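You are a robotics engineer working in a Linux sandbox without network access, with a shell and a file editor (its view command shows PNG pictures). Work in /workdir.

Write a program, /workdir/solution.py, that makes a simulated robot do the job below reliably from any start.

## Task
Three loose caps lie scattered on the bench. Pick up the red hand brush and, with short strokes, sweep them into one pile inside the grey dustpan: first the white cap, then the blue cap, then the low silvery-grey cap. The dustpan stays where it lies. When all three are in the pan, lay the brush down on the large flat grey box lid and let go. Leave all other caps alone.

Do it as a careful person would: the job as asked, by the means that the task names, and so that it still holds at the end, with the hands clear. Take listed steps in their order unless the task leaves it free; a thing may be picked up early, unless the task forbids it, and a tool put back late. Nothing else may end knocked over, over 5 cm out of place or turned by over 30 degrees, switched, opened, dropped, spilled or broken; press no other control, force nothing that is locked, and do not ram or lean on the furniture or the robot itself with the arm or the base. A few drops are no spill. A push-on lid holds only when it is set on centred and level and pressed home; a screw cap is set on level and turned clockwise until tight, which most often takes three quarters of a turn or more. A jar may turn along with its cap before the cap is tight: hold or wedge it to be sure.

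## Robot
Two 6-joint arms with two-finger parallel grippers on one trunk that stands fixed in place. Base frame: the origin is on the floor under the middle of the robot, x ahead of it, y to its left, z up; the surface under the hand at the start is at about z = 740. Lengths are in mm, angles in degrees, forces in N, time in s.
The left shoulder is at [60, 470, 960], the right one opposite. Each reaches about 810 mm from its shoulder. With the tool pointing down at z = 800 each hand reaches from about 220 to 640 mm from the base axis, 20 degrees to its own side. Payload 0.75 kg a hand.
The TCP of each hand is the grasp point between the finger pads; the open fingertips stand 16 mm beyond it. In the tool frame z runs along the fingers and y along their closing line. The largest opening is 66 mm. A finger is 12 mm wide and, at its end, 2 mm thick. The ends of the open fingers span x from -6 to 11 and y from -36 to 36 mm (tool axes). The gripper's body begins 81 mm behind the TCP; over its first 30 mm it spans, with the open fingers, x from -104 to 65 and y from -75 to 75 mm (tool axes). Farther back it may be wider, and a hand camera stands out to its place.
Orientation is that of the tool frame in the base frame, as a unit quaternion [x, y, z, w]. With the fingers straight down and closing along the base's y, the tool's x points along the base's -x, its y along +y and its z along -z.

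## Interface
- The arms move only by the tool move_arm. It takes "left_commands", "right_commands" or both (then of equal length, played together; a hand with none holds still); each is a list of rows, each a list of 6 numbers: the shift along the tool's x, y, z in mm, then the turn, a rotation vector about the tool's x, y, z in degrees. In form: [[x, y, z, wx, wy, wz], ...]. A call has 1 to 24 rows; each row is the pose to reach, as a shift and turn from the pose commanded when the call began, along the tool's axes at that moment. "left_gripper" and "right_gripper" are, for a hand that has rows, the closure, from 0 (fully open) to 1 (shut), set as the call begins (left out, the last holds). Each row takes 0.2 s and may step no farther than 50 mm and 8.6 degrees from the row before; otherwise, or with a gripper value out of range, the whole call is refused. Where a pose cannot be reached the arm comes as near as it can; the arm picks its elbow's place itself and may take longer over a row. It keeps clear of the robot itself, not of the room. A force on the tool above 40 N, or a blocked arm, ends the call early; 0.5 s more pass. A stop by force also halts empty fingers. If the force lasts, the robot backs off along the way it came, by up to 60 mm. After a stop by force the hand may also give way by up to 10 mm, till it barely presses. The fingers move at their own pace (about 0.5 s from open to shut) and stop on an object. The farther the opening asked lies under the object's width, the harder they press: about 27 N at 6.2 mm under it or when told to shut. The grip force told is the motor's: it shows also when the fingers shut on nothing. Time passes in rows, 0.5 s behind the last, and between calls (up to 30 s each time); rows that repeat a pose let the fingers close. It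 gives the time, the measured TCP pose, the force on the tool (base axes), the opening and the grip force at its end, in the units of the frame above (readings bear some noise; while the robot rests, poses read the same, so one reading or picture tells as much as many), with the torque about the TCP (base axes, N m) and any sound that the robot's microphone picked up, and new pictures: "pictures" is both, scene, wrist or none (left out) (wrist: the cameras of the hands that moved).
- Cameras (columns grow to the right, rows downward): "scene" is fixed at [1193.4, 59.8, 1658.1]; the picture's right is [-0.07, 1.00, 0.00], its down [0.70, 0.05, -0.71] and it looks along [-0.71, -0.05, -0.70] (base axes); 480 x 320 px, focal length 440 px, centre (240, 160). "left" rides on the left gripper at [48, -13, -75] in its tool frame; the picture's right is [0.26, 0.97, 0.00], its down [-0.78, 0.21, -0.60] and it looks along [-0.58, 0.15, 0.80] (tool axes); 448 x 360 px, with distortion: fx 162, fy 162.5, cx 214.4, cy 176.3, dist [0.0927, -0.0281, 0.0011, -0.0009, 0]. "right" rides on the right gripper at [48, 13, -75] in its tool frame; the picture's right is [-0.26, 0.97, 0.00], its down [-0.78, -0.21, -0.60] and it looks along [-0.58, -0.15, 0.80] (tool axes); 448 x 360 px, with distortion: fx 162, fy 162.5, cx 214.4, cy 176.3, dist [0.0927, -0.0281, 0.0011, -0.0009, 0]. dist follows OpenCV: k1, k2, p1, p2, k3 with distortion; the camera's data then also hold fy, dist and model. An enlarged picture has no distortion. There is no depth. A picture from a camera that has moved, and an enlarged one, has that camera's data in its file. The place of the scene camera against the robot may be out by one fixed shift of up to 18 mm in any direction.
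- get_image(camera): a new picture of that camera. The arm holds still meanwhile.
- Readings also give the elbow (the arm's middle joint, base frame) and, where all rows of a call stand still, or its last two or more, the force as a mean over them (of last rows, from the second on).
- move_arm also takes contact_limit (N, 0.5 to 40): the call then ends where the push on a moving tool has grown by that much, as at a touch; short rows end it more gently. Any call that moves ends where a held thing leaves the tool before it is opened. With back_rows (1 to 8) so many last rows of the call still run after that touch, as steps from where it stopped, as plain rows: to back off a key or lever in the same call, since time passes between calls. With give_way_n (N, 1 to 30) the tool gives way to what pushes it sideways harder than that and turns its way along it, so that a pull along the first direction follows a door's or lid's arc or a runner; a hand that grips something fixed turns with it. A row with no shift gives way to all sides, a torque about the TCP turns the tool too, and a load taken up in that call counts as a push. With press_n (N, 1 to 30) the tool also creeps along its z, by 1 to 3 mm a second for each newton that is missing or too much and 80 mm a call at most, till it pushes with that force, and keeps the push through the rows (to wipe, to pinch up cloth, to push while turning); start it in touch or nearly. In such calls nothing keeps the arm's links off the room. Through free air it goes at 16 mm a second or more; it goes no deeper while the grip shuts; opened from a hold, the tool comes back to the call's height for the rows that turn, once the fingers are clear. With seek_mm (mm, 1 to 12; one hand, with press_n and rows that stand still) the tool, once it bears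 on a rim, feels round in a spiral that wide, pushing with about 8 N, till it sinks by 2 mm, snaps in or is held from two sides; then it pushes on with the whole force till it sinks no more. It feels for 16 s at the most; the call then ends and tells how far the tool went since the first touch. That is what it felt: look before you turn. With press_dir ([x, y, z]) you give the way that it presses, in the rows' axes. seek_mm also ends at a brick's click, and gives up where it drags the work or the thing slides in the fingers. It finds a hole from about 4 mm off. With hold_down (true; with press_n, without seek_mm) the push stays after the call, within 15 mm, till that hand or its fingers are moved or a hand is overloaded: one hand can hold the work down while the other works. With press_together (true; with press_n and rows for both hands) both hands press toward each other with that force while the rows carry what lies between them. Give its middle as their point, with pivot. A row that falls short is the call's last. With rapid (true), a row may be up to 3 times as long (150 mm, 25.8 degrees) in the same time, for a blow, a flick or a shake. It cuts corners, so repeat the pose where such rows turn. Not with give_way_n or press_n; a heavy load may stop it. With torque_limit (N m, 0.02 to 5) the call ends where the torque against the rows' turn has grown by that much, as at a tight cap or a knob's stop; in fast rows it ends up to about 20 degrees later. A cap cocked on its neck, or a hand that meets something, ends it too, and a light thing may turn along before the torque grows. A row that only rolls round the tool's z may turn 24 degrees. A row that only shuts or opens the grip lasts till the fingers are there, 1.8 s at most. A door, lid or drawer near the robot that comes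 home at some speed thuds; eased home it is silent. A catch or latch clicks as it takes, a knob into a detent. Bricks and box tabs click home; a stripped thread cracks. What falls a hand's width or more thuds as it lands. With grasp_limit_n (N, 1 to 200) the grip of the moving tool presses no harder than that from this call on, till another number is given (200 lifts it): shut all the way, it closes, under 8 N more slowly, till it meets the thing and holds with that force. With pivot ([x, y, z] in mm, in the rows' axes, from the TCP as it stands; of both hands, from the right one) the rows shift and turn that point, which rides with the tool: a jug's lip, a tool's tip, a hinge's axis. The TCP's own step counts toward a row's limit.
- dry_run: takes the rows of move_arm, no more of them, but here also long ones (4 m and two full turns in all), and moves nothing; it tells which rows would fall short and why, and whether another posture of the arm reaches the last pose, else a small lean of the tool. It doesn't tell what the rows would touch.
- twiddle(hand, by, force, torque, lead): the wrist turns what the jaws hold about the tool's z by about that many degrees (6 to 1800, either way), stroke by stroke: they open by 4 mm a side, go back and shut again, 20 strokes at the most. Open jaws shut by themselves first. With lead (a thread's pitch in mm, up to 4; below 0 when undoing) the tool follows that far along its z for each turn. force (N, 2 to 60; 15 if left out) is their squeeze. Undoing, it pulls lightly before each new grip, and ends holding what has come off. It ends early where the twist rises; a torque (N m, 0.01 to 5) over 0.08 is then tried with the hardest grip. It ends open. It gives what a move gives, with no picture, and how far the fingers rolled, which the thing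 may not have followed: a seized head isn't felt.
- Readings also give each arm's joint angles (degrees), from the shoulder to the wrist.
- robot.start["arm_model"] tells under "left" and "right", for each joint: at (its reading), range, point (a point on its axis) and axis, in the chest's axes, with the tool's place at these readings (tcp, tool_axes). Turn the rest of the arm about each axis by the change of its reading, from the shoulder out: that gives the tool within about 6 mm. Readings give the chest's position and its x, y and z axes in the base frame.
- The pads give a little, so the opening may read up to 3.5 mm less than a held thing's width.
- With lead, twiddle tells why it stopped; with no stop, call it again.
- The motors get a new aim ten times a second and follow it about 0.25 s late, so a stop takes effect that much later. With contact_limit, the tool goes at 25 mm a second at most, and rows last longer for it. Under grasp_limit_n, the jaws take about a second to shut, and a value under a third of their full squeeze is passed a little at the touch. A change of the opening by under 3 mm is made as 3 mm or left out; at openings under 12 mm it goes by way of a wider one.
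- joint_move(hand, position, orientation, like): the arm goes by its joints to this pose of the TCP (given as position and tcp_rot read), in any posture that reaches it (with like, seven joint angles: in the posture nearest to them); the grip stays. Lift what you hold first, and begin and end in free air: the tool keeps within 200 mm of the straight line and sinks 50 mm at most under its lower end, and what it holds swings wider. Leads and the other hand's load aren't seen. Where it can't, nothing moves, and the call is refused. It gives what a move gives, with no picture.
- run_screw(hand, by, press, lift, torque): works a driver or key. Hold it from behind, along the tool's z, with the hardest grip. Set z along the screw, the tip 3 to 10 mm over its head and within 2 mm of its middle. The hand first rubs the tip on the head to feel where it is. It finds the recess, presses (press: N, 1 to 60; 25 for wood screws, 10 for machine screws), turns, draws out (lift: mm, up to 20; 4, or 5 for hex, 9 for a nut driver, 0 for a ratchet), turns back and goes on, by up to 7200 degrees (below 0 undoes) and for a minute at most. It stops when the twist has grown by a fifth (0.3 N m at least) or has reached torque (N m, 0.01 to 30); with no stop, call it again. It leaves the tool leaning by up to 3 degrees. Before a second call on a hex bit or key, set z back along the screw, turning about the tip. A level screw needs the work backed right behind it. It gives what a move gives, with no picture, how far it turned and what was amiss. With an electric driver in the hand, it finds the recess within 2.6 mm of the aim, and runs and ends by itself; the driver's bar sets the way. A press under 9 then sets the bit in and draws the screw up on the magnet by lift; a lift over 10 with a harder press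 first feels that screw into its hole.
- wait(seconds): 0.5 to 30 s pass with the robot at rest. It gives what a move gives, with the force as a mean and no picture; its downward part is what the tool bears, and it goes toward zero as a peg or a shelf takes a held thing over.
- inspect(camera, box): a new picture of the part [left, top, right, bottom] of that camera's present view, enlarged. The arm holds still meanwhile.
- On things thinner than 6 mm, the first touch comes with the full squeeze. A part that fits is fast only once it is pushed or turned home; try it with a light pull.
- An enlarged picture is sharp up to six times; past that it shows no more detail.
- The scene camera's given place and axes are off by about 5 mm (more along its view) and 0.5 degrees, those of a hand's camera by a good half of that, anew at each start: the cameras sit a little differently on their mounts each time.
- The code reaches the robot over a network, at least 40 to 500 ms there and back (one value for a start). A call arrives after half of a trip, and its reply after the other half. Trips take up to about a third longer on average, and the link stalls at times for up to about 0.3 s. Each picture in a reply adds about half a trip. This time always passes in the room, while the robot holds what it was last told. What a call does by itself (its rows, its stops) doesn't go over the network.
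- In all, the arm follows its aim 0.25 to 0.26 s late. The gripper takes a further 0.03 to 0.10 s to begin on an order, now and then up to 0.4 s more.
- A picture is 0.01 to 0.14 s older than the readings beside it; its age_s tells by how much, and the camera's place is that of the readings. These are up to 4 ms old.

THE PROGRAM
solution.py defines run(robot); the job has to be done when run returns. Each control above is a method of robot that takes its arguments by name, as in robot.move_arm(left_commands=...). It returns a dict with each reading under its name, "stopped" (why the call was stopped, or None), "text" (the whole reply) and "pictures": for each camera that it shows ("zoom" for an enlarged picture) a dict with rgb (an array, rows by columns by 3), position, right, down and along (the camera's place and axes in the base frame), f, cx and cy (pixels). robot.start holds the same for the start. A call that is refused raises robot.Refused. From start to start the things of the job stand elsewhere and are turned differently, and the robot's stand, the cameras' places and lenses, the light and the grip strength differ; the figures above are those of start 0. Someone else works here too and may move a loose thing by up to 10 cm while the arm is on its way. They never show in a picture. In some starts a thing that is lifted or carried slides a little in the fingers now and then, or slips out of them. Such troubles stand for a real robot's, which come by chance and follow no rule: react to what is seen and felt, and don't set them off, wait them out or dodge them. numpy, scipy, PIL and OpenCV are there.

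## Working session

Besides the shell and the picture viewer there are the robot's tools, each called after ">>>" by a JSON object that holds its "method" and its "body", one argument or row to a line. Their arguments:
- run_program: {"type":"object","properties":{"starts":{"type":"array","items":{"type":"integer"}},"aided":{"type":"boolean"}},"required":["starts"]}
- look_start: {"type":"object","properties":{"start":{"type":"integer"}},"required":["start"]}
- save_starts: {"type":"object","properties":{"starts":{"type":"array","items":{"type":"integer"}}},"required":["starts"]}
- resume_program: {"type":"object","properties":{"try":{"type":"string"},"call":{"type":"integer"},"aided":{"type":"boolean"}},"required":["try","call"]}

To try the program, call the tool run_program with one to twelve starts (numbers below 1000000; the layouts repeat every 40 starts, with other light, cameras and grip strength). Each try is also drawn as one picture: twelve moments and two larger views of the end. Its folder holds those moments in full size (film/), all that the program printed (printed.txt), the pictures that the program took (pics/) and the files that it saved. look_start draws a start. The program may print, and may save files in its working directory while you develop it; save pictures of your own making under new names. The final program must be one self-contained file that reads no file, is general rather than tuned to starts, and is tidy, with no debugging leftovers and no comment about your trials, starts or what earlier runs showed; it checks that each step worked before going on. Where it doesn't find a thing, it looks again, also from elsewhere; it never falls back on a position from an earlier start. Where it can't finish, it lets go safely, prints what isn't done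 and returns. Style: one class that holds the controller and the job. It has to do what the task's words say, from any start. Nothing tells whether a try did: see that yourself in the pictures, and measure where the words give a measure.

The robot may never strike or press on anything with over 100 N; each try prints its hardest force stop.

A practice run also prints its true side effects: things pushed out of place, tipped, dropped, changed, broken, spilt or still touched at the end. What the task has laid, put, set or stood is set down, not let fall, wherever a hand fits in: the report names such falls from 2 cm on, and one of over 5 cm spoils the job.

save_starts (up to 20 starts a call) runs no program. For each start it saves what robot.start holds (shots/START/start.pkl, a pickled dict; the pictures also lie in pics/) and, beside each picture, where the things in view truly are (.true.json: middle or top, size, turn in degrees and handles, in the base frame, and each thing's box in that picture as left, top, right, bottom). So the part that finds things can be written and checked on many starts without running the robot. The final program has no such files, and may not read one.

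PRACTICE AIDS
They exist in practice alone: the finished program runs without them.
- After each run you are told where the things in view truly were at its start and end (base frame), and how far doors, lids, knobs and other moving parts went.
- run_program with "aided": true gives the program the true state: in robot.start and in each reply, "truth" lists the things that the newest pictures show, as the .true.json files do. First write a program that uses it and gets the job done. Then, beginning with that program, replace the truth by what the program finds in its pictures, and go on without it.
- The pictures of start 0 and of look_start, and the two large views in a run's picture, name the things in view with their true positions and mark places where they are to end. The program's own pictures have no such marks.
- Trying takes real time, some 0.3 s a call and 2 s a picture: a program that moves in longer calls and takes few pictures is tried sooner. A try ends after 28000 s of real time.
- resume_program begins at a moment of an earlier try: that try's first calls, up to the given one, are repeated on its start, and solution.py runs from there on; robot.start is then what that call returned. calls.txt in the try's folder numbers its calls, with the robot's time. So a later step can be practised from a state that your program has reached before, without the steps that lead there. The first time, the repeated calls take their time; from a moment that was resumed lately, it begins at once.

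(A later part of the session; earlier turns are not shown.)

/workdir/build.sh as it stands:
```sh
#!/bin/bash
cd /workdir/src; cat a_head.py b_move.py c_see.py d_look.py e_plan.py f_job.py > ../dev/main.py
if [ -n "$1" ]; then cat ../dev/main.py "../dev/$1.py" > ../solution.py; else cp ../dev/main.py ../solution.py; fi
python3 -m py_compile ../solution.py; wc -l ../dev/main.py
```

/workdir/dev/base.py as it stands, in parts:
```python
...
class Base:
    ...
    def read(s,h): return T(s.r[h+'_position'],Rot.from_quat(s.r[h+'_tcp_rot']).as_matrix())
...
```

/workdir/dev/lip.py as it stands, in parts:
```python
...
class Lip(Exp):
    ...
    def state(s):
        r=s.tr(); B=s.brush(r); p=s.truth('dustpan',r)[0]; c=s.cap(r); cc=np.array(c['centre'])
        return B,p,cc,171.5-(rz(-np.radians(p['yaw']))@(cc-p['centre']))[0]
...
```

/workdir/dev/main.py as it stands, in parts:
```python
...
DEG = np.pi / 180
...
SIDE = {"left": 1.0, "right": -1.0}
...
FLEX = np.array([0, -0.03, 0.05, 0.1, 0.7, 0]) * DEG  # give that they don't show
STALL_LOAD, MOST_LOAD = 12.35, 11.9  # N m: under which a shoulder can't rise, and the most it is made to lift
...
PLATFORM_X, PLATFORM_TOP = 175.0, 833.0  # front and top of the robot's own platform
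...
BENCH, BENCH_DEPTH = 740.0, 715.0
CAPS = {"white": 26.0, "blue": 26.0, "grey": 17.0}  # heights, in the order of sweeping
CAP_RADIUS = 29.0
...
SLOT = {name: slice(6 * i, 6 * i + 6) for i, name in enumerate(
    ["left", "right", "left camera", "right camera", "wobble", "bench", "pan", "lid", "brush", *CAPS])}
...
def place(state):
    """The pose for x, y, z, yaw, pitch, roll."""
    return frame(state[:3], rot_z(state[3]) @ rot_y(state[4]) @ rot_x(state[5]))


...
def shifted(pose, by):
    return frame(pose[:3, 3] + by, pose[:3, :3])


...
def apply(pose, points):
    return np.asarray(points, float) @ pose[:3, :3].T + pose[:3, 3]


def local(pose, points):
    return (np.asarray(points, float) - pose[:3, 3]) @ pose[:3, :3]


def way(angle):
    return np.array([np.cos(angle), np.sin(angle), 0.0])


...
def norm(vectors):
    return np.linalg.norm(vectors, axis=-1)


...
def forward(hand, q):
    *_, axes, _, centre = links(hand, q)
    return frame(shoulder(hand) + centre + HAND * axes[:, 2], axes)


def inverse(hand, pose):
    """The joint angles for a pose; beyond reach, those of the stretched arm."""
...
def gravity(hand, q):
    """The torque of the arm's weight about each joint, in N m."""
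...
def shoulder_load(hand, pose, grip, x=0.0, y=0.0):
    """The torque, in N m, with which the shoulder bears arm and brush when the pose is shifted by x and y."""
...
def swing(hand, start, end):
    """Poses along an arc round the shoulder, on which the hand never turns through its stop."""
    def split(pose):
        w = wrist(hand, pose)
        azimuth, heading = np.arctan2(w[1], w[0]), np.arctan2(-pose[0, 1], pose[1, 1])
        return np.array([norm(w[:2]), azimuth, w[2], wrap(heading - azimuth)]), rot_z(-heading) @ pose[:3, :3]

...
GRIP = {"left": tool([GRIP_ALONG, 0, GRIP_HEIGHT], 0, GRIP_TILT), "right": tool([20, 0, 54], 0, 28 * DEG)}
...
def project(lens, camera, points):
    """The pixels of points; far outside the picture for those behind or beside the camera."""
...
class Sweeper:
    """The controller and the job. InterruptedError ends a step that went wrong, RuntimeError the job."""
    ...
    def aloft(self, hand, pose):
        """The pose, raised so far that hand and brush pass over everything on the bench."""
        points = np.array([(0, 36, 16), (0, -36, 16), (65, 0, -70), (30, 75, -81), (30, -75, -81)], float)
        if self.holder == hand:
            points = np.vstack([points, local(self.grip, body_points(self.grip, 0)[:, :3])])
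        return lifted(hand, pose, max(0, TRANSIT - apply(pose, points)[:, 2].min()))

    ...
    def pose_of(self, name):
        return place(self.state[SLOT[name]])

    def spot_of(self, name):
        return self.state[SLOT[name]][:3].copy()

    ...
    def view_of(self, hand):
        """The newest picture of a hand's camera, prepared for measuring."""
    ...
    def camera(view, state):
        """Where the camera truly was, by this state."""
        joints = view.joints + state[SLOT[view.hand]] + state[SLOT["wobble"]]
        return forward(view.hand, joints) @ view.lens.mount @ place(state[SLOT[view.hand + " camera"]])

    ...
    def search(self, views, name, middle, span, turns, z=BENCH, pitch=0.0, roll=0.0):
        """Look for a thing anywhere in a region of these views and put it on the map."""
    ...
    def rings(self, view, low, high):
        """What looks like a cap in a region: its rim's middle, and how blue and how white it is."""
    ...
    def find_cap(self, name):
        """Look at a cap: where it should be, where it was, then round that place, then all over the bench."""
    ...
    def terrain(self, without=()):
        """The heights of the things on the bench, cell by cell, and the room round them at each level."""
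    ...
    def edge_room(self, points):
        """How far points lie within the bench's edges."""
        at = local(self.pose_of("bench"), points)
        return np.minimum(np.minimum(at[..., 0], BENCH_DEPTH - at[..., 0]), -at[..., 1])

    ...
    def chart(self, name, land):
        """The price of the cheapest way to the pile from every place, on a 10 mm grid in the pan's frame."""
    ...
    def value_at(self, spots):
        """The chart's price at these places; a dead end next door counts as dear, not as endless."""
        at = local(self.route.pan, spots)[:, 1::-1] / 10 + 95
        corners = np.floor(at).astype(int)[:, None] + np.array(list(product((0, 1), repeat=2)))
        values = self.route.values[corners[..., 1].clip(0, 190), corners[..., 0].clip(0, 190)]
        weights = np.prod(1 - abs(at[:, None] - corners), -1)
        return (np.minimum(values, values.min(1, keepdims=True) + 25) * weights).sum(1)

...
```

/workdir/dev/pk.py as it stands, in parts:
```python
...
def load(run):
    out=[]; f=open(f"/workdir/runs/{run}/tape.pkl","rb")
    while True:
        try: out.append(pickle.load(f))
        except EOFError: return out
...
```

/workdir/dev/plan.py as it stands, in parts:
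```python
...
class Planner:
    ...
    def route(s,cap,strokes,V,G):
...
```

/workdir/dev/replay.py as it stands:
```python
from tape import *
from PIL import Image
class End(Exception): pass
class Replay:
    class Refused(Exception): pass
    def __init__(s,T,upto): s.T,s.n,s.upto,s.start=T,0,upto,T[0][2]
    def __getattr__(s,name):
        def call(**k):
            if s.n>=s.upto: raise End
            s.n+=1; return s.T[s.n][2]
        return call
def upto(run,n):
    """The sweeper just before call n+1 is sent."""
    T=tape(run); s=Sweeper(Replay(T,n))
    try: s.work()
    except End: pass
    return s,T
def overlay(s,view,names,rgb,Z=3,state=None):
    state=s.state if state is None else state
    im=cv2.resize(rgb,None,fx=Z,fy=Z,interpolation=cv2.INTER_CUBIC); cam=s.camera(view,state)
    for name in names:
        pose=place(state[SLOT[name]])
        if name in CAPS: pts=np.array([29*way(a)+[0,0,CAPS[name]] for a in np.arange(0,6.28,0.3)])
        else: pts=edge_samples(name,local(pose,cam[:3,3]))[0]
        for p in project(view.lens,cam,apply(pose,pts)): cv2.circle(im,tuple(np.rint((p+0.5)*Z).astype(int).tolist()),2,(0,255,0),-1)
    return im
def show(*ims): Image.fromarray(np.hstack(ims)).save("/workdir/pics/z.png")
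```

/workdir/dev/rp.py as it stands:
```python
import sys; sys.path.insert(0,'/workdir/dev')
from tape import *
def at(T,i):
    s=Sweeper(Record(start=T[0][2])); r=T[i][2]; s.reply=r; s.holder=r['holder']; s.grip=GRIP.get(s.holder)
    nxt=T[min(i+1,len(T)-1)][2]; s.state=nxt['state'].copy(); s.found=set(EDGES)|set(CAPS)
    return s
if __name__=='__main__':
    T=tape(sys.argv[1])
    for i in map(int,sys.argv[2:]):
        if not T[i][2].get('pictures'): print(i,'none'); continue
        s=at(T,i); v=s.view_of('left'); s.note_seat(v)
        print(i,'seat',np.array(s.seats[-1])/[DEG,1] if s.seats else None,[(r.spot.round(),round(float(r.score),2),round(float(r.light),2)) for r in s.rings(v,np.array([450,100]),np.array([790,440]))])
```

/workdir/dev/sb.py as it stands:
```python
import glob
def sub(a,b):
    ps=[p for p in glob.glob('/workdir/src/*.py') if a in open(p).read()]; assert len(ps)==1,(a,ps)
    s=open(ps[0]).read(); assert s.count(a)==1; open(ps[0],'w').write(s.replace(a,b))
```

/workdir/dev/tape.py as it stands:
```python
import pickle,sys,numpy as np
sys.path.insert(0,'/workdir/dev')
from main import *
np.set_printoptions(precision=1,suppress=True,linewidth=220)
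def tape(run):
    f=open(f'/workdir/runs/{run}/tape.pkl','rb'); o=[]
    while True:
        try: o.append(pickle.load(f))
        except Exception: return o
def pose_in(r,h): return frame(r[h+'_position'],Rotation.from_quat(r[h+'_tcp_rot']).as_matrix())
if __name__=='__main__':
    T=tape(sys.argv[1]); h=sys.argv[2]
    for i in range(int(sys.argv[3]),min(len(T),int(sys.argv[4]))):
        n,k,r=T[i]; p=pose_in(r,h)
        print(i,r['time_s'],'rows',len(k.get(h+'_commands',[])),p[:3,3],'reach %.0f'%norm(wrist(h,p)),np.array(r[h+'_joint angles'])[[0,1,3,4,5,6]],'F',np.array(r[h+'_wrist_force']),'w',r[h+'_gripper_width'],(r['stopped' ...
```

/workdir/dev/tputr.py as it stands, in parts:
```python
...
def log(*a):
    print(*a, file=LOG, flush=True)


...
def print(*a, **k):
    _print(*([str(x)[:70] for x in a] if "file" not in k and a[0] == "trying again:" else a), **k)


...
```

View /workdir/runs/080_start552/film.png

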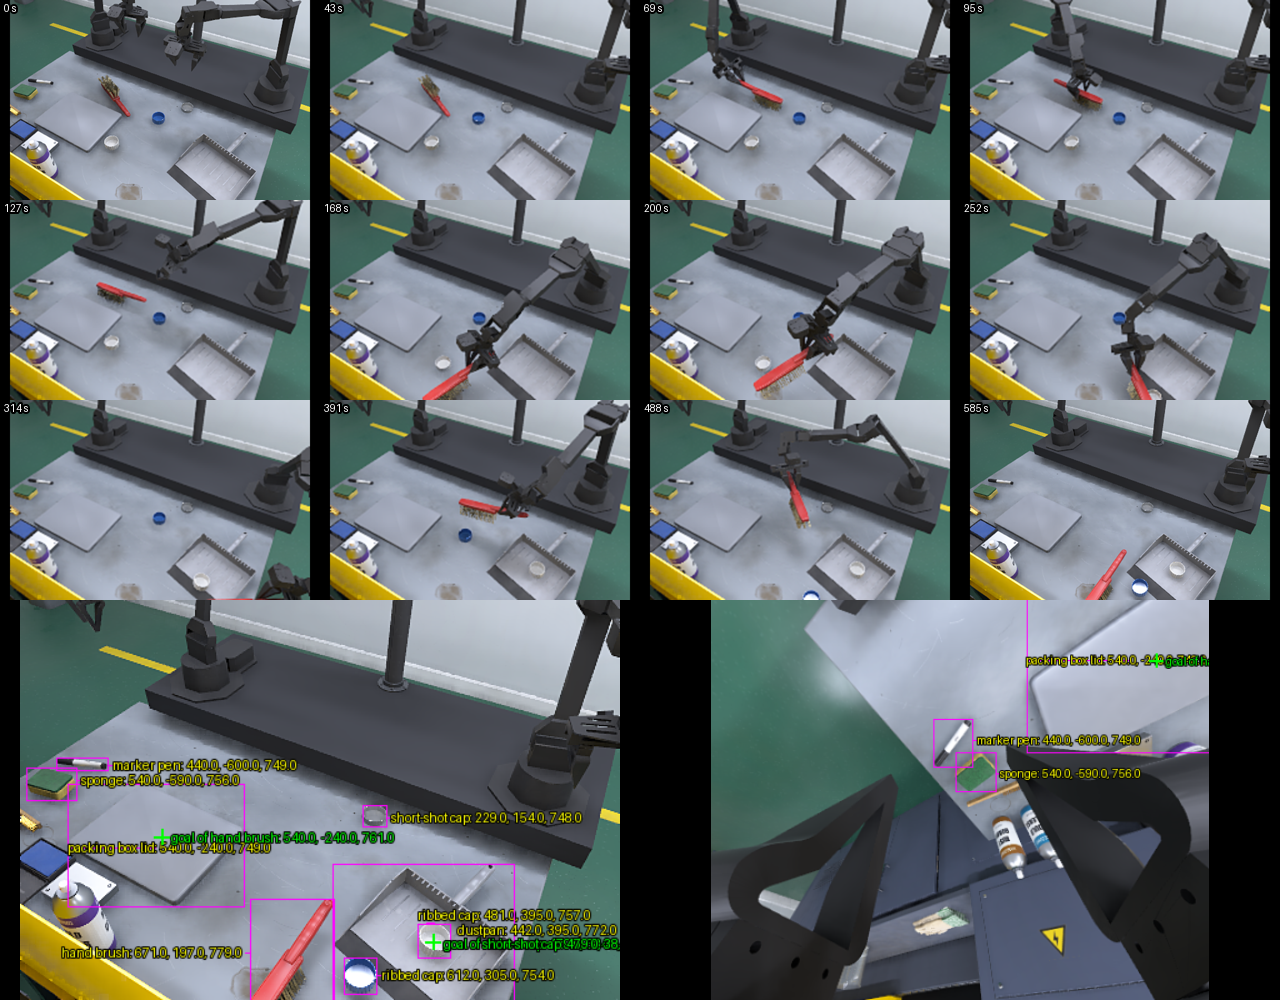

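```bash
cd /workdir/dev; cat > wallx.py <<'EOF'
from tape import *
import glob,subprocess
runs=sorted(p.split('/')[-1] for p in glob.glob('/workdir/runs/0[678]*') if glob.glob(p+'/tape.pkl') and glob.glob(p+'/log.txt'))
runs=[r for r in runs if r>='070']
out=[];free=[]
for run in runs:
    T=tape(run)
    for i,(n,k,r) in enumerate(T):
        if not i or 'state' not in r or len(r['state'])!=72: continue
        h=r.get('holder'); b=r['state'][SLOT['bench']]
        if not b[0]: continue
        for hand in SIDE:
            if hand+'_commands' not in k: continue
            q=inverse(hand,pose_in(r,hand)); p=forward(hand,q+r['state'][SLOT[hand]]+FLEX*gravity(hand,q))
            if h==hand: tip=apply(p@np.linalg.inv(GRIP[hand]),(142,0,60))
            else: tip=p[:3,3]
            t=local(place(b),tip)
            if r['stopped']: out.append((run,i,hand,h,r['stopped'][:60].split(':')[-1][:18],t.round(),round(shoulder_load(hand,p,GRIP[hand] if h==hand else None),1)))
            elif t[0]>690: free.append(t)
for o in out: print(*o)
pickle.dump(free,open('/tmp/free.pkl','wb'))
EOF
python3 wallx.py; python3 -c "
import pickle,numpy as np
f=np.array(pickle.load(open('/tmp/free.pkl','rb'))); print(len(f)); print(f[np.argsort(-f[:,0])][:25].round())"
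```

```text
075_start419 92 left left  the held thing le [ 216. -690.  253.] 9.2
076_start506 117 left left  the held thing le [  89. -131.  167.] 6.7
076_start509 161 left left  the held thing le [ 212. -321.   93.] 6.3
076_start509 162 left None  the held thing le [ 209. -139.  116.] 5.4
077_start512 185 left left  the force on the  [ 704. -197.  156.] 11.9
077_start515 110 left left  the force on the  [ 465. -113.  148.] 11.6
077_start515 134 left left  the held thing le [ 310. -488.   15.] 10.8
077_start522 250 right right  the held thing le [ 317. -519.  110.] 10.2
077_start523 122 left left  the held thing le [ 294. -452.   85.] 9.8
077_start523 130 left left  the held thing le [ 264. -455.  158.] 9.3
077_start524 116 left left  the force on the  [ 688. -267.   49.] 12.5
077_start524 128 left left  the force on the  [ 744. -105.  167.] 12.6
078_start525 465 left left  the held thing le [ 527. -490.   97.] 11.5
078_start529 54 left left  the held thing le [ 250. -399.  194.] 9.3
078_start531 72 left left  the held thing le [ 139. -143.  166.] 9.4
078_start531 256 right right  the held thing le [ 312. -551.  109.] 9.7
079_start544 82 left left  the force on the  [323. -94.  79.] 11.2
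080_start552 112 left left  the force on the  [ 700. -150.  137.] 11.8
080_start552 194 left left  the force on the  [ 705. -225.  167.] 12.1
080_start552 195 left left  the force on the  [ 709. -225.  169.] 12.2
080_start552 196 left left  the force on the  [ 708. -225.  173.] 12.2
080_start552 197 left left  the force on the  [ 707. -226.  171.] 12.2
080_start552 198 left left  the arm was block [ 706. -227.  177.] 12.2
080_start552 199 left left  the force on the  [ 705. -228.  178.] 12.2
080_start552 200 left left  the arm was block [ 702. -227.  189.] 12.3
080_start552 201 left left  the force on the  [ 697. -230.  220.] 12.4
080_start552 202 left left  the force on the  [ 691. -224.  252.] 12.4
9
[[ 728. -175.  160.]
 [ 713. -100.   76.]
 [ 711. -237.  162.]
 [ 711. -157.   58.]
 [ 704. -184.   67.]
 [ 704. -237.   76.]
 [ 700. -212.  159.]
 [ 700. -208.   65.]
 [ 697.    6.  225.]]
```

```bash
cd /workdir/dev; cat pk.py; python3 - <<'EOF'
from tape import *
T=tape('080_start552')
print([(i,h) for i,(n,k,r) in enumerate(T) for h in (r.get('pictures') or {}) if 100<i<216 or i<9])
EOF
python3 pk.py 080_start552 111 113 184 189 193 204
```

```text
import sys, pickle, numpy as np
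from PIL import Image, ImageDraw
def load(run):
    out=[]; f=open(f"/workdir/runs/{run}/tape.pkl","rb")
    while True:
        try: out.append(pickle.load(f))
        except EOFError: return out
if __name__=="__main__":
    t=load(sys.argv[1]); idx=[int(a) for a in sys.argv[2:]]
    ims=[]
    for i in idx:
        for k,p in (t[i][2].get("pictures") or {}).items():
            im=Image.fromarray(p["rgb"]).resize((448,360)); ImageDraw.Draw(im).text((4,345),f"{i} {k}",fill="yellow"); ims.append(im)
    cols=min(3,len(ims)); out=Image.new("RGB",(448*cols,360*((len(ims)+cols-1)//cols)))
    for i,im in enumerate(ims): out.paste(im,(448*(i%cols),360*(i//cols)))
    out.save("/workdir/pics/z.png"); print(len(ims))
[(0, 'scene'), (0, 'right'), (0, 'left'), (1, 'right'), (1, 'left'), (2, 'right'), (2, 'left'), (3, 'right'), (3, 'left'), (4, 'right'), (4, 'left'), (5, 'right'), (5, 'left'), (6, 'right'), (6, 'left'), (7, 'right'), (7, 'left'), (101, 'left'), (107, 'left'), (108, 'left'), (109, 'left'), (111, 'left'), (112, 'left'), (113, 'left'), (114, 'left'), (116, 'left'), (117, 'left'), (118, 'left'), (120, 'left'), (124, 'left'), (125, 'left'), (126, 'left'), (127, 'left'), (131, 'left'), (137, 'left'), (138, 'left'), (140, 'left'), (141, 'left'), (143, 'left'), (147, 'left'), (148, 'left'), (149, 'left'), (150, 'left'), (151, 'left'), (155, 'left'), (161, 'left'), (162, 'left'), (164, 'left'), (168, 'left'), (169, 'left'), (170, 'left'), (171, 'left'), (175, 'left'), (181, 'left'), (182, 'left'), (184, 'left'), (186, 'left'), (189, 'left'), (190, 'left'), (193, 'left'), (194, 'left'), (207, 'left'), (208, 'left'), (209, 'left'), (210, 'left')]
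5
```

View /workdir/pics/z.png

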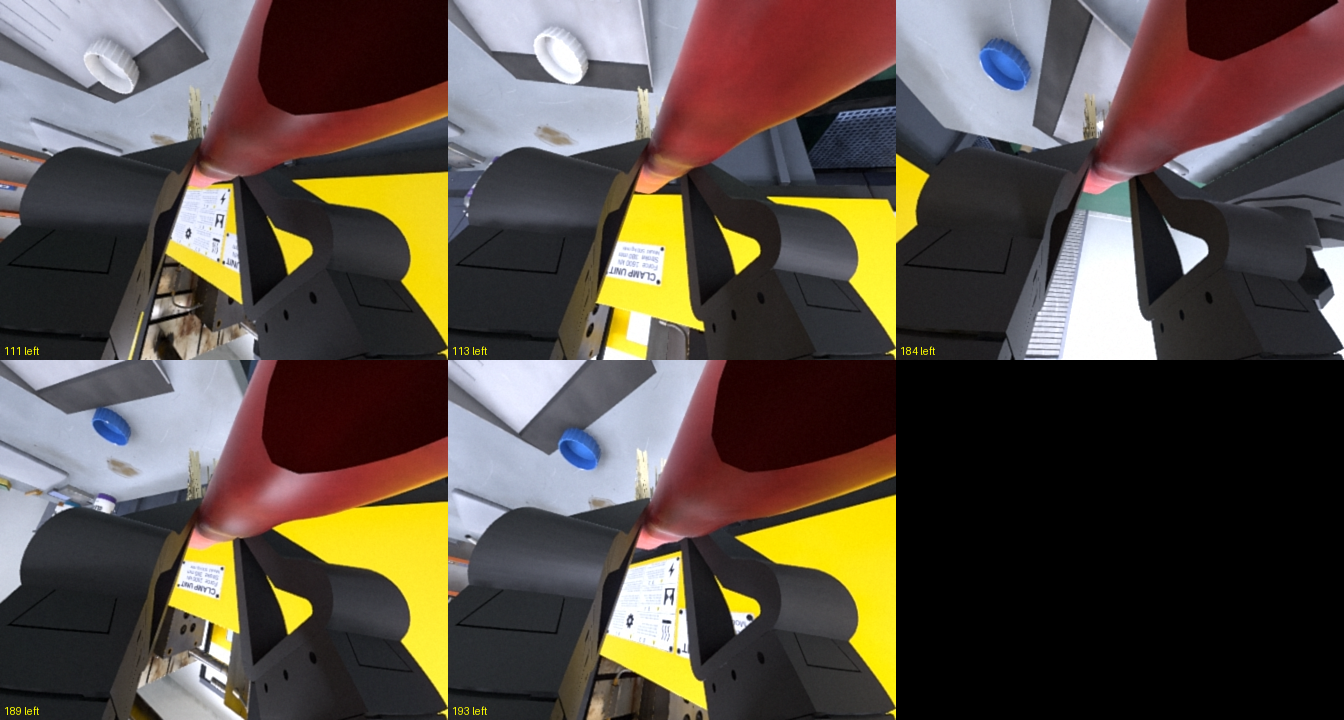

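```bash
cd /workdir/dev; python3 - <<'EOF'
import json,glob
names={}
for n in range(40):
    for f in glob.glob(f'/workdir/shots/{n}/pics/*.true.json'):
        t=json.load(open(f)); t=t if isinstance(t,list) else t['things']
        for x in t: names.setdefault(x['name'],{})[n]=x
for k,v in names.items():
    n=sorted(v)[0]; print(k,len(v),n,v[n].get('centre',v[n].get('top')),v[n].get('size'))
EOF
python3 - <<'EOF'
import sys; sys.path.insert(0,'/workdir/dev')
from rp import *
from scipy.optimize import least_squares
for run in ('080_start552','077_start512','077_start524'):
    T=tape(run); P=[]
    for i,(n,k,r) in enumerate(T):
        if i>7 and (r.get('pictures') or {}).get('left') and r['holder']=='left':
            s=at(T,i); v=s.view_of('left'); rgb=r['pictures']['left']['rgb'].astype(float)
            y=((rgb[...,0]>150)&(rgb[...,1]>130)&(rgb[...,2]<0.45*rgb[...,1])).astype(np.uint8); y=cv2.morphologyEx(y,cv2.MORPH_OPEN,np.ones((5,5)))
            cols=[c for c in range(330,440,6) if y[130:330,c].sum()>15]
            if len(cols)<10: continue
            px=np.array([(c,130+y[130:330,c].argmax()) for c in cols],float)
            f=np.polyfit(px[:,0],px[:,1],2)
            if abs(np.polyval(f,px[:,0])-px[:,1]).max()>1.5 or px[:,1].min()<132: continue
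            cam=np.linalg.inv(s.pose_of('bench'))@s.camera(v,s.state)
            rays=cv2.undistortPoints(((px-v.lens.centre)/v.lens.focal)[:,None],np.eye(3),np.array(v.lens.dist))[:,0]; rays=np.column_stack([rays,np.ones(len(rays))])@cam[:3,:3].T
            a=np.arctan2(rays[:,2],rays[:,0])
            if np.ptp(a)<0.03 and rays[:,0].min()>0.2: P.append((cam[0,3],cam[2,3],a.mean()))
    P=np.array(P); o=least_squares(lambda x:np.arctan2(x[1]-P[:,1],x[0]-P[:,0])-P[:,2],[750,100],loss='soft_l1',f_scale=0.005)
    print(run,len(P),o.x,np.degrees(np.median(abs(o.fun))),np.ptp(P,axis=0))
EOF
```

```text
hand brush 40 0 [349.0, -351.0, 779.0] [284.0, 36.0, 78.0]
ribbed cap 40 0 [436.0, -46.0, 753.0] [58.0, 58.0, 26.0]
dustpan 40 0 [494.0, 318.0, 772.0] [343.0, 245.0, 64.0]
short-shot cap 40 0 [331.0, 56.0, 748.0] [58.0, 58.0, 17.0]
packing box lid 40 0 [620.0, -324.0, 749.0] [318.0, 238.0, 18.0]
left bench drawer 14 0 [383.0, 100.0, 616.0] None
right bench drawer 2 1 [383.0, -400.0, 616.0] None
mould cleaner spray button 2 29 [850.0, -195.0, 929.0] None
spare wear plate 2 29 [780.0, -320.0, 751.0] [120.0, 90.0, 22.0]
080_start552 13 [712.5  87.2] 0.10988997674360002 [216.8 137.9   0.3]
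077_start512 16 [702.4  92.2] 0.13653159443953203 [224.4  68.3   0.2]
077_start524 23 [743.5  94.2] 0.24273303250160141 [357.1  74.4   0.2]
```

```bash
cd /workdir/dev; cat > door.py <<'EOF'
from rp import *
from scipy.optimize import least_squares
import glob
runs=sorted(p.split('/')[-1] for p in glob.glob('/workdir/runs/0*') if glob.glob(p+'/tape.pkl'))
for run in [r for r in runs if r>='077'][int(sys.argv[1])::2]:
    T=tape(run); P=[]; far=0
    for i,(n,k,r) in enumerate(T):
        if i>7 and (r.get('pictures') or {}).get('left') and r['holder']=='left':
            s=at(T,i); v=s.view_of('left'); rgb=r['pictures']['left']['rgb'].astype(float)
            y=((rgb[...,0]>120)&(rgb[...,1]>100)&(rgb[...,2]<0.5*rgb[...,1])).astype(np.uint8); y=cv2.morphologyEx(y,cv2.MORPH_OPEN,np.ones((5,5)))
            cols=[c for c in range(330,440,6) if y[130:330,c].sum()>15]
            if len(cols)<10: continue
            px=np.array([(c,130+y[130:330,c].argmax()) for c in cols],float)
            f=np.polyfit(px[:,0],px[:,1],2)
            if abs(np.polyval(f,px[:,0])-px[:,1]).max()>1.5 or px[:,1].min()<132: continue
            cam=np.linalg.inv(s.pose_of('bench'))@s.camera(v,s.state)
            rays=cv2.undistortPoints(((px-v.lens.centre)/v.lens.focal)[:,None],np.eye(3),np.array(v.lens.dist))[:,0]; rays=np.column_stack([rays,np.ones(len(rays))])@cam[:3,:3].T
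            a=np.arctan2(rays[:,2],rays[:,0])
            if np.ptp(a)<0.03 and rays[:,0].min()>0.2: P.append((cam[0,3],cam[2,3],a.mean()))
    if len(P)<3: continue
    P=np.array(P); X=P[:,0]+(90-P[:,1])/np.tan(P[:,2])
    print('%02d'%(int(run.split('start')[1])%40),'bx %.0f'%s.spot_of('bench')[0],'n%d'%len(P),'door %.0f'%np.median(X),'mad %.0f'%np.median(abs(X-np.median(X))))
EOF
export OMP_NUM_THREADS=1; (python3 door.py 0 > /tmp/a0 2>&1 & python3 door.py 1 > /tmp/a1 2>&1; wait); cat /tmp/a0 /tmp/a1 | sort | paste - - - -
```

```text
00 bx 231 n7 door 757 mad 6	01 bx 223 n5 door 766 mad 3	01 bx 225 n3 door 771 mad 0	02 bx 194 n7 door 751 mad 3
02 bx 195 n12 door 753 mad 2	03 bx 197 n4 door 700 mad 4	03 bx 199 n4 door 698 mad 9	04 bx 204 n23 door 755 mad 6
05 bx 190 n104 door 720 mad 30	06 bx 226 n7 door 746 mad 4	07 bx 241 n8 door 776 mad 2	08 bx 201 n5 door 683 mad 6
09 bx 201 n7 door 749 mad 4	11 bx 198 n7 door 694 mad 6	12 bx 198 n5 door 733 mad 6	13 bx 197 n3 door 751 mad 3
14 bx 232 n3 door 766 mad 4	15 bx 198 n23 door 748 mad 3	16 bx 197 n10 door 751 mad 2	17 bx 188 n9 door 695 mad 4
18 bx 203 n41 door 706 mad 2	19 bx 194 n12 door 755 mad 2	20 bx 200 n5 door 695 mad 9	22 bx 203 n14 door 743 mad 3
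23 bx 226 n3 door 747 mad 2	25 bx 202 n7 door 748 mad 7	26 bx 178 n4 door 744 mad 8	27 bx 196 n4 door 749 mad 5
28 bx 207 n6 door 750 mad 9	29 bx 191 n10 door 742 mad 4	30 bx 204 n4 door 743 mad 10	32 bx 200 n16 door 707 mad 4
32 bx 201 n12 door 703 mad 2	34 bx 192 n4 door 733 mad 11	34 bx 194 n3 door 742 mad 4	35 bx 196 n18 door 700 mad 4
35 bx 197 n17 door 704 mad 1	36 bx 197 n4 door 683 mad 7	36 bx 199 n3 door 702 mad 3	37 bx 192 n20 door 746 mad 8
37 bx 194 n38 door 744 mad 9	38 bx 203 n4 door 748 mad 6	38 bx 205 n4 door 739 mad 7	39 bx 197 n7 door 697 mad 1
```

```bash
cd /workdir/dev; grep "next_stroke\|find_cap" ../runs/080_start556/log.txt | sed -n 9,24p | cut -c1-150; grep -h "   pan\|   bench" ../runs/077_start516/log.txt; grep "MOUNT" ../runs/077_start516/log.txt | cut -c1-150; cat > t556.py <<'EOF'
from rp import *
T=tape('080_start556')
for i in (82,90):
  for slack in (0,3,6,9):
    for swept in (['white'],[]):
        s=at(T,i); s.swept=list(swept); s.slack=slack
        if not swept: s.state[SLOT['white']][:2]=600,-70
        s.route=s.chart('blue',s.terrain(['blue']))
        pan=s.pose_of('pan')
        print(i,slack,swept,s.value_at(np.vstack([s.spot_of('blue')[None],apply(pan,[(d,y,0) for d,y in ((-50,-140),(-45,-60),(-45,0),(-10,-50),(30,-50),(30,0),(30,50))])])))
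print(s.state[SLOT['bench']],s.state[SLOT['pan']])
EOF
OMP_NUM_THREADS=1 python3 t556.py
```

```text
[49 150s] next_stroke white at [ 249.1 -305.7] dir -175 turn -180 L 60.0 hold [ -1.  92.   3. -14.]  price 44.1
[52 160s] find_cap white[507 -10] pan[292 276]/5 age 2 seat 0/0 w 21.5 OFF along -3 side -4
[52 160s] next_stroke white at [ 192.  -301.7] dir 170 turn 165 L 85.0 hold [ -1.  92.   3. -14.]  price 42.6
[55 170s] find_cap white[426   7] pan[292 275]/5 age 3 seat -3/2 w 21.5 OFF along -2 side -2
[55 170s] next_stroke white at [ 112.6 -278. ] dir 155 turn 150 L 15.0 hold [ -1.  60.   3. -14.]  price 41.8
[58 180s] find_cap white[416  11] pan[292 275]/4 age 4 seat -3/2 w 21.5 OFF along -4 side 1
[58 180s] next_stroke white at [ 102.7 -273.1] dir 139 turn 135 L 90.0 hold [ -1. 120.  25. -14.]  price 41.1
[61 190s] find_cap white[347  66] pan[292 275]/5 age 5 seat -3/0 w 21.5 OFF along -2 side 3
[61 190s] next_stroke white at [  39.3 -213. ] dir 140 turn 135 L 110.0 hold [ -1. 120.  25.   0.]  price 36.7
[66 203s] find_cap white[267 139] pan[292 273]/5 age 0 seat -5/0 w 21.5 OFF along -2 side -3
[68 206s] next_stroke white at [ -35.9 -132.1] dir 95 turn 90 L 105.0 hold [ -2. 128.  28.   0.]  price 27.1
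[71 216s] find_cap white[258 245] pan[293 273]/5 age 0 seat 1/2 w 21.5 OFF along 2 side 1
[71 216s] next_stroke white at [-37.8 -24.8] dir -10 turn -15 L 60.0 hold [  1. 116.   3. -14.] MOUNT gap 9 price 13.4
[75 225s] find_cap white[280 223] pan[293 273]/4 age 0 seat -3/0 w 21.5 OFF along 0 side -18
[75 225s] next_stroke white at [-17.3 -49. ] dir 4 turn 0 L 55.0 hold [  1. 120.  25. -28.]  price 6.2
[78 235s] find_cap white[330 225] pan[293 273]/5 age 0 seat -2/2 w 21.5 OFF along -5 side -1
   pan[288 279]/4
   bench[194 460]/-0
[58 210s] next_stroke white at [-41.5 -39.5] dir -33 turn -38 L 40.0 hold [  1. 116.   3. -28.] MOUNT gap 16 price 23.4
[65 234s] next_stroke white at [-36.4 -64.3] dir -3 turn -7 L 50.0 hold [  1. 116.  14. -28.] MOUNT gap 7 price 20.1
[94 353s] next_stroke blue at [-41.3 -40.4] dir -25 turn -30 L 50.0 hold [  1. 116.   3. -28.] MOUNT gap 14 price 17.4
[98 367s] next_stroke blue at [-25.9 -71.4] dir -10 turn -15 L 25.0 hold [  1.  92.   3. -14.] MOUNT gap -3 price 15.8
[116 438s] next_stroke grey at [-27.5 -44.7] dir -11 turn -15 L 30.0 hold [  1. 116.   3. -14.] MOUNT gap -2 price 12.4
82 0 ['white'] [1000.  1000.    18.5   20.3    4.7    3.5    4.7    3. ]
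82 0 [] [1000.  1000.    20.1   21.6    6.2    3.8    2.3    3.7]
82 3 ['white'] [1000.  1000.    16.4   17.2    4.6    3.4    4.6    2.7]
82 3 [] [1000.  1000.    18.2   17.8    5.9    3.8    2.2    3.6]
82 6 ['white'] [1000.  1000.    14.8   15.6    4.5    3.2    4.3    2.6]
82 6 [] [1000.  1000.    16.6   16.2    5.7    3.8    2.2    3.4]
82 9 ['white'] [1000.  1000.    13.6   14.1    4.4    3.2    4.     2.5]
82 9 [] [1000.  1000.    14.9   14.6    5.6    3.7    2.2    3.2]
90 0 ['white'] [1000.  1000.    17.6   18.     4.8    3.9    4.9    3.1]
90 0 [] [1000.  1000.    19.1   18.9    6.1    3.8    2.4    3.6]
90 3 ['white'] [1000.  1000.    15.9   16.4    4.7    3.8    4.5    2.7]
90 3 [] [1000.  1000.    17.4   17.     5.8    3.8    2.3    3.6]
90 6 ['white'] [1000.  1000.    14.1   14.9    4.6    3.5    4.1    2.6]
90 6 [] [1000.  1000.    15.7   15.2    5.7    3.8    2.2    3.4]
90 9 ['white'] [1000.  1000.    13.    13.2    4.5    3.3    3.7    2.5]
90 9 [] [1000.  1000.    14.2   13.2    5.6    3.6    2.2    3.2]
[198.5 452.9 740.   -0.    0.    0. ] [294.  271.4 739.7   6.4   0.    0. ]
```

```bash
cd /workdir/dev; cat > t556.py <<'EOF'
from rp import *
T=tape('080_start556')
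for i,name,slack in ((66,'white',0),(90,'blue',0),(90,'blue',6)):
    s=at(T,i); s.swept=['white']*(name=='blue'); s.slack=slack
    land=s.terrain([name]); s.route=s.chart(name,land)
    print(i,name,s.state[SLOT['pan']][:2],s.state[SLOT['pan']][3]/DEG,s.spot_of('grey'),s.spot_of('bench'))
    V=s.route.values
    print('      ',' '.join('%4d'%y for y in range(-220,-50,10)))
    for d in range(-90,10,10): print('%5d '%d,' '.join('%4.0f'%min(999,V[95+d//10,95+y//10]) for y in range(-220,-50,10)))
EOF
OMP_NUM_THREADS=1 python3 t556.py
```

```text
66 white [292.2 273.1] 364.59338083657235 [251.8  61.1 740. ] [198.  453.2 740. ]
       -220 -210 -200 -190 -180 -170 -160 -150 -140 -130 -120 -110 -100  -90  -80  -70  -60
  -90   999  999  999  999  999  999   33   32   31   30   31   32   32   37   37   38   36
  -80   999  999  999  999  999  999  999   35   29   28   27   26   27   28   28   28   27
  -70   999  999  999  999  999  999  999   27   26   27   27   27   26   25   25   25   24
  -60   999  999  999  999  999  999  999   34   28   27   26   25   25   26   25   24   23
  -50   999  999  999  999  999  999  999   33   30   30   30   30   26   24   23   22   22
  -40   999  999  999  999  999  999  999   29   27   27   26   26   24   22   22   22   18
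  -30   999  999  999  999  999  999  999   33   35   34   35   33   28   29   25   19   14
  -20   999  999  999  999  999  999   35   36  999  999  999  999  999   31   25   17   11
  -10   999  999  999  999  999   36   37   41  999  999  999  999  999  999   12   10    8
    0    46   46  999   44   36   38   41  999  999  999  999  999  999  999   11    8    7
90 blue [294.  271.4] 364.4384402254196 [254.8  82.3 740. ] [198.5 452.9 740. ]
       -220 -210 -200 -190 -180 -170 -160 -150 -140 -130 -120 -110 -100  -90  -80  -70  -60
  -90   999  999  999  999  999  999  999  999   27   28   29   30   31   32   32   35   31
  -80   999  999  999  999  999  999  999  999  999   26   24   24   25   25   25   24   24
  -70   999  999  999  999  999  999  999  999  999   28   27   23   23   23   22   22   22
  -60   999  999  999  999  999  999  999  999  999  999   25   23   24   23   22   21   21
  -50   999  999  999  999  999  999  999  999  999  999   29   26   25   23   22   20   21
  -40   999  999  999  999  999  999  999  999  999  999   26   25   23   23   22   19   15
  -30   999  999  999  999  999  999  999  999  999  999  999   31   27   25   22   17   11
  -20   999  999  999  999  999  999  999  999  999  999  999  999  999   29   21   14    9
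  -10   999  999  999  999  999  999  999  999  999  999  999  999  999  999   11    6    5
    0   999  999  999  999  999  999  999  999  999  999  999  999  999   13    8    5    4
90 blue [294.  271.4] 364.4384402254196 [254.8  82.3 740. ] [198.5 452.9 740. ]
       -220 -210 -200 -190 -180 -170 -160 -150 -140 -130 -120 -110 -100  -90  -80  -70  -60
  -90   999  999  999  999  999  999  999  999   24   24   25   26   26   28   28   27   25
  -80   999  999  999  999  999  999  999  999  999   23   21   21   22   21   21   20   20
  -70   999  999  999  999  999  999  999  999  999   24   24   21   20   20   19   19   19
  -60   999  999  999  999  999  999  999  999  999  999   22   20   21   20   19   19   18
  -50   999  999  999  999  999  999  999  999  999  999   24   22   22   20   19   17   16
  -40   999  999  999  999  999  999  999  999  999  999   23   23   21   20   19   16   12
  -30   999  999  999  999  999  999  999  999  999  999  999   26   24   22   19   15    9
  -20   999  999  999  999  999  999  999  999  999  999  999  999  999   20   19   13    8
  -10   999  999  999  999  999  999  999  999  999  999  999  999  999  999    9    6    4
    0   999  999  999  999  999  999  999  999  999  999  999  999  999   11    8    4    4
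```

```bash
cd /workdir/dev; cat > t556.py <<'EOF'
from rp import *
from replay import show
T=tape('080_start556'); ims=[]
for i in range(60,83):
    if T[i][2].get('pictures'): print(i,T[i+1][2]['state'][SLOT['grey']][:2],end=' | ')
for i in (66,71,75,78):
    s=at(T,i); v=s.view_of('left'); R=s.rings(v,np.array([150,-50]),np.array([490,390]))
    print('\n',i,s.camera(v,s.state)[:3,3],[(r.spot.round(),round(float(r.score),2),round(float(r.light),2),{h:x[:2].round() for h,x in r.rims.items()}) for r in R])
    im=cv2.resize(T[i][2]['pictures']['left']['rgb'][:140,:240],None,fx=2.7,fy=2.7,interpolation=cv2.INTER_CUBIC)
    for p in project(v.lens,s.camera(v,s.state),np.array([s.spot_of('grey')+29*way(a)+[0,0,18] for a in np.arange(0,6.28,.3)])): cv2.circle(im,tuple(np.rint((p+.5)*2.7).astype(int).tolist()),1,(0,255,0),-1)
    ims.append(im)
show(np.vstack(ims[:2]),np.vstack(ims[2:]))
EOF
OMP_NUM_THREADS=1 python3 t556.py
```

```text
61 [253.   61.6] | 62 [253.   61.6] | 65 [253.   61.6] | 66 [251.8  61.1] | 68 [251.8  61.1] | 69 [251.8  61.1] | 71 [251.8  61.1] | 72 [251.8  61.1] | 75 [251.8  61.1] | 76 [251.8  61.1] | 78 [254.6  84.1] | 79 [254.6  84.1] | 81 [254.5  83.9] | 82 [254.5  83.4] | 
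 66 [334.6 429.4 996.7] [(array([266., 142., 767.]), 0.67, 0.14, {17.0: array([263., 134.]), 26.0: array([266., 142.])}), (array([249.,  62., 758.]), 0.62, -0.34, {17.0: array([249.,  62.]), 26.0: array([248.,  67.])})]

 71 [328.4 487.9 938.9] [(array([257., 245., 767.]), 0.66, 0.28, {17.0: array([255., 244.]), 26.0: array([257., 245.])})]

 75 [287.9 494.7 937.3] [(array([280., 216., 758.]), 0.64, 0.1, {17.0: array([280., 216.]), 26.0: array([280., 224.])}), (array([248.,  69., 758.]), 0.52, -0.32, {17.0: array([248.,  69.]), 26.0: array([244.,  66.])})]

 78 [329.9 469.9 997. ] [(array([249.,  64., 758.]), 0.71, -0.33, {17.0: array([249.,  64.]), 26.0: array([250.,  71.])}), (array([330., 227., 767.]), 0.65, 0.08, {17.0: array([330., 225.]), 26.0: array([330., 227.])})]
```

View /workdir/pics/z.png

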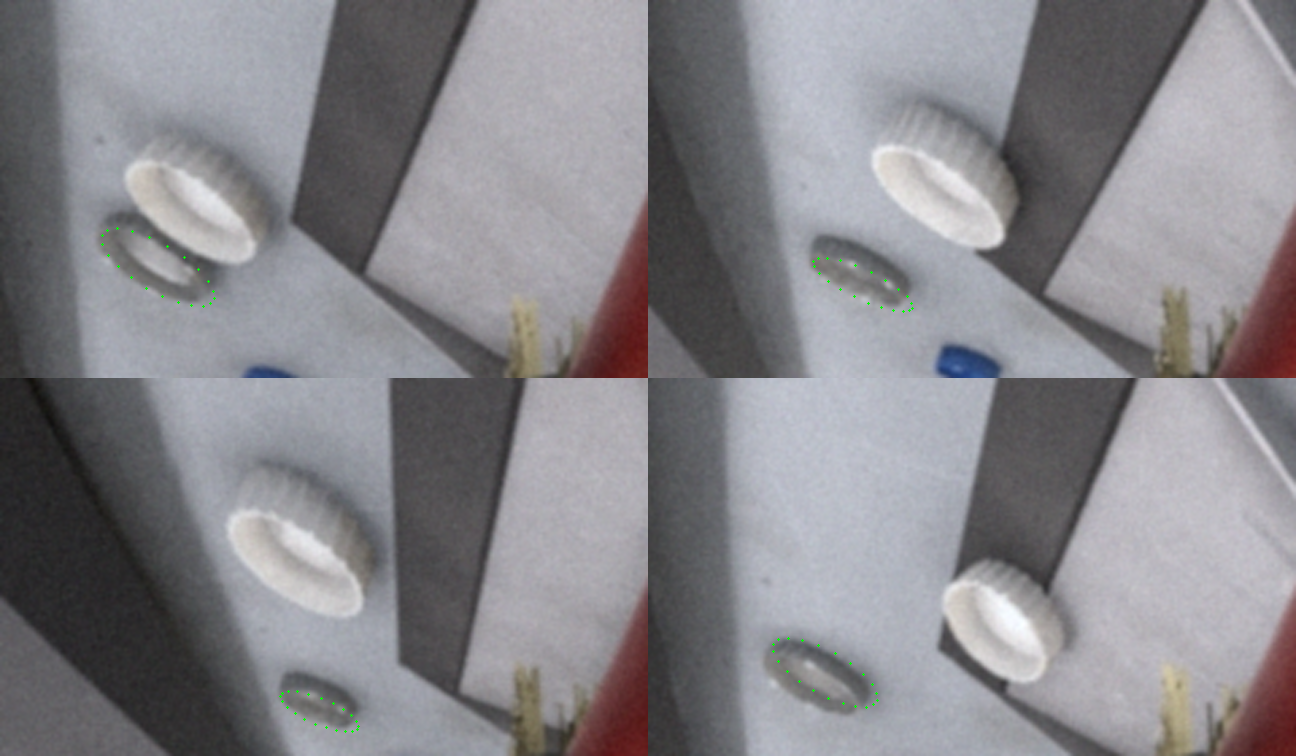

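```bash
cd /workdir/dev; cp main.py main_old.py; cat > /tmp/e1.py <<'EOF'
from sb import sub
sub('''PLATFORM_X, PLATFORM_TOP = 175.0, 833.0  # front and top of the robot's own platform
''','''PLATFORM_X, PLATFORM_TOP = 175.0, 833.0  # front and top of the robot's own platform
MACHINE_X = 895.0  # the machine behind the bench stands at least this far ahead
''')
sub('''def reachable(hand, pose, grip=None, load=MOST_LOAD):
    """Whether the hand can go to a pose and back, with the brush if a grip is given."""
''','''def machine_gap(pose, grip):
    """How far the brush, held by this grip, or the empty hand stays from the machine."""
    ends = [(0, 0, 16)] if grip is None else local(grip, [(146, 0, 64), (140, 0, 0), (-146, 0, 64)])
    return MACHINE_X - apply(pose, ends)[:, 0].max()


def reachable(hand, pose, grip=None, load=MOST_LOAD):
    """Whether the hand can go to a pose and back, with the brush if a grip is given."""
''')
sub('''                and ((corners[:, 0] > PLATFORM_X + 20) | (corners[:, 2] > PLATFORM_TOP + 12)).all())''',
'''                and ((corners[:, 0] > PLATFORM_X + 20) | (corners[:, 2] > PLATFORM_TOP + 12)).all()
                and machine_gap(pose, grip) > 15)''')
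sub('''        far = self.spot_of("bench")[0] + BENCH_DEPTH + 20
''','')
sub('''                              np.float32(far - points[:, 0].max()) - x)''','''                              np.float32(machine_gap(pose, grip) - 20) - x)''')
sub('''        return first + lift + [self.aloft(hand, pose) for pose in swing(hand, top, end)]
''','''        path = first + lift + [self.aloft(hand, pose) for pose in swing(hand, top, end)]
        grip = self.grip if self.holder == hand else None
        return [shifted(pose, [min(0, machine_gap(pose, grip) - 25), 0, 0]) for pose in path]
''')
sub('''        foot = cv2.dilate(''','''        low, high = low - CAP_RADIUS, high + CAP_RADIUS
        foot = cv2.dilate(''')
sub('''            if free[2].mean() < 0.8 or norm(rim - eye) > 700 or self.edge_room(rim) < 0:
''','''            cut_off = min(*(rim[:2] - low), *(high - rim[:2])) < CAP_RADIUS + 6
            if cut_off or free[2].mean() < 0.8 or norm(rim - eye) > 700 or self.edge_room(rim) < 0:
''')
sub('''            self.slack, self.route, self.pan_age = self.slack + 3, None, np.inf
''','''            self.slack, self.route, self.pan_age = self.slack + 3, None, np.inf
            for other in [cap for cap in CAPS if cap not in (name, *self.swept)]:
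                self.find_cap(other)
''')
EOF
PYTHONPATH=. python3 /tmp/e1.py; cd ..; ./build.sh dbg; cd dev; cat > feas.py <<'EOF'
import sys,json,importlib,numpy as np
from types import SimpleNamespace as R
import pickle
np.set_printoptions(precision=1,suppress=True)
M=[importlib.import_module(m) for m in ('main_old','main')]
for n in range(int(sys.argv[1]),40,2):
    t=json.load(open(f'/workdir/shots/{n}/pics/000_scene.true.json')); t=t if isinstance(t,list) else t['things']
    g=lambda k:[x for x in t if x['name']==k]
    pan=g('dustpan')[0]; lid=g('packing box lid')[0]; caps=sorted(g('ribbed cap'),key=lambda x:-x['centre'][0])+g('short-shot cap')
    import glob,re
    logs=[f for f in sorted(glob.glob('/workdir/runs/0[678]*/log.txt')) if int(f.split('start')[1].split('/')[0])%40==n]
    b=[re.search(r'bench\[\s*(\d+)\s+(\d+)',open(f).read()) for f in logs]; b=[x for x in b if x]
    if not b: continue
    b=list(map(float,b[-1].groups())); o=[]
    for m in M:
        s=m.Sweeper(R(start=pickle.load(open(f'/workdir/shots/{n}/start.pkl','rb')))); a=pan['yaw']*m.DEG
        s.state[m.SLOT['pan']]=[*(np.array(pan['centre'])+171.5*m.way(a))[:2],740,a+np.pi,0,0]
        s.state[m.SLOT['lid']]=[*lid['centre'][:2],740,lid['yaw']*m.DEG,0,0]; s.state[m.SLOT['bench']]=[*b,740,0,0,0]
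        for k,c in zip(m.CAPS,caps): s.state[m.SLOT[k]]=[*c['centre'][:2],740,0,0,0]
        s.swept=['white']; s.state[m.SLOT['white']][:2]=m.apply(s.pose_of('pan'),(140,0,0))[:2]
        s.route=s.chart('blue',s.terrain(['blue'])); o.append(s.value_at(np.array([s.spot_of('blue'),[540,20,740]])))
    print(n,*o,'<<' if abs(o[0]-o[1]).max()>0.5 else '',flush=True)
EOF
export OMP_NUM_THREADS=1; (python3 feas.py 0 > /tmp/a0 2>&1 & python3 feas.py 1 > /tmp/a1 2>&1; wait); cat /tmp/a0 /tmp/a1 | sort -n | paste - - -
```

```text
1792 ../dev/main.py
0 [8.8 6.8] [8.8 6.8] 	1 [18.  17.4] [18.  17.4] 	2 [15.6 19.3] [15.6 19.3] 
3 [9.7 8.6] [9.7 8.6] 	4 [46.9 44.5] [58.9 56.7] <<	5 [32.1 30.3] [32.1 30.3] 
6 [20.  19.3] [20.  19.3] 	7 [21.2 19.4] [21.2 19.4] 	8 [10.3 10.3] [10.3 10.3] 
9 [12.5 15.1] [12.5 15.1] 	11 [12.   8.9] [12.   8.9] 	12 [10.3 10.2] [10.3 10.2] 
13 [21.3 21. ] [21.3 21. ] 	14 [  12.5 1000. ] [  12.5 1000. ] 	15 [22.7 28.8] [22.7 28.8] 
16 [10.8 11.2] [10.8 11.2] 	17 [40. 46.] [40. 46.] 	18 [45.1 45.7] [45.6 46.8] <<
19 [13.3 14.9] [13.3 14.9] 	20 [10.2  8.8] [10.2  8.8] 	21 [18.2 17.3] [18.2 17.3] 
22 [10.6 12.9] [10.6 12.9] 	23 [16.2 16. ] [16.2 16. ] 	24 [18.9 19.5] [18.9 19.5] 
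25 [13.6 19.5] [13.6 19.5] 	26 [18.  19.1] [18.  19.1] 	27 [16.1 17.9] [16.1 17.9] 
28 [11.5 15.2] [11.5 15.2] 	29 [11.9 12.9] [11.9 12.9] 	30 [21.3 21.2] [21.3 21.2] 
31 [1000. 1000.] [1000. 1000.] 	32 [16.  13.9] [16.  13.9] 	34 [13.7 16.5] [13.7 16.5] 
35 [22.9 18.7] [22.9 18.7] 	36 [36.8 36.4] [36.8 36.4] 	37 [53.4 59.3] [56. 62.] <<
38 [11.8  9.1] [11.8  9.1] 	39 [29.8 31.8] [29.8 31.8] 	
```

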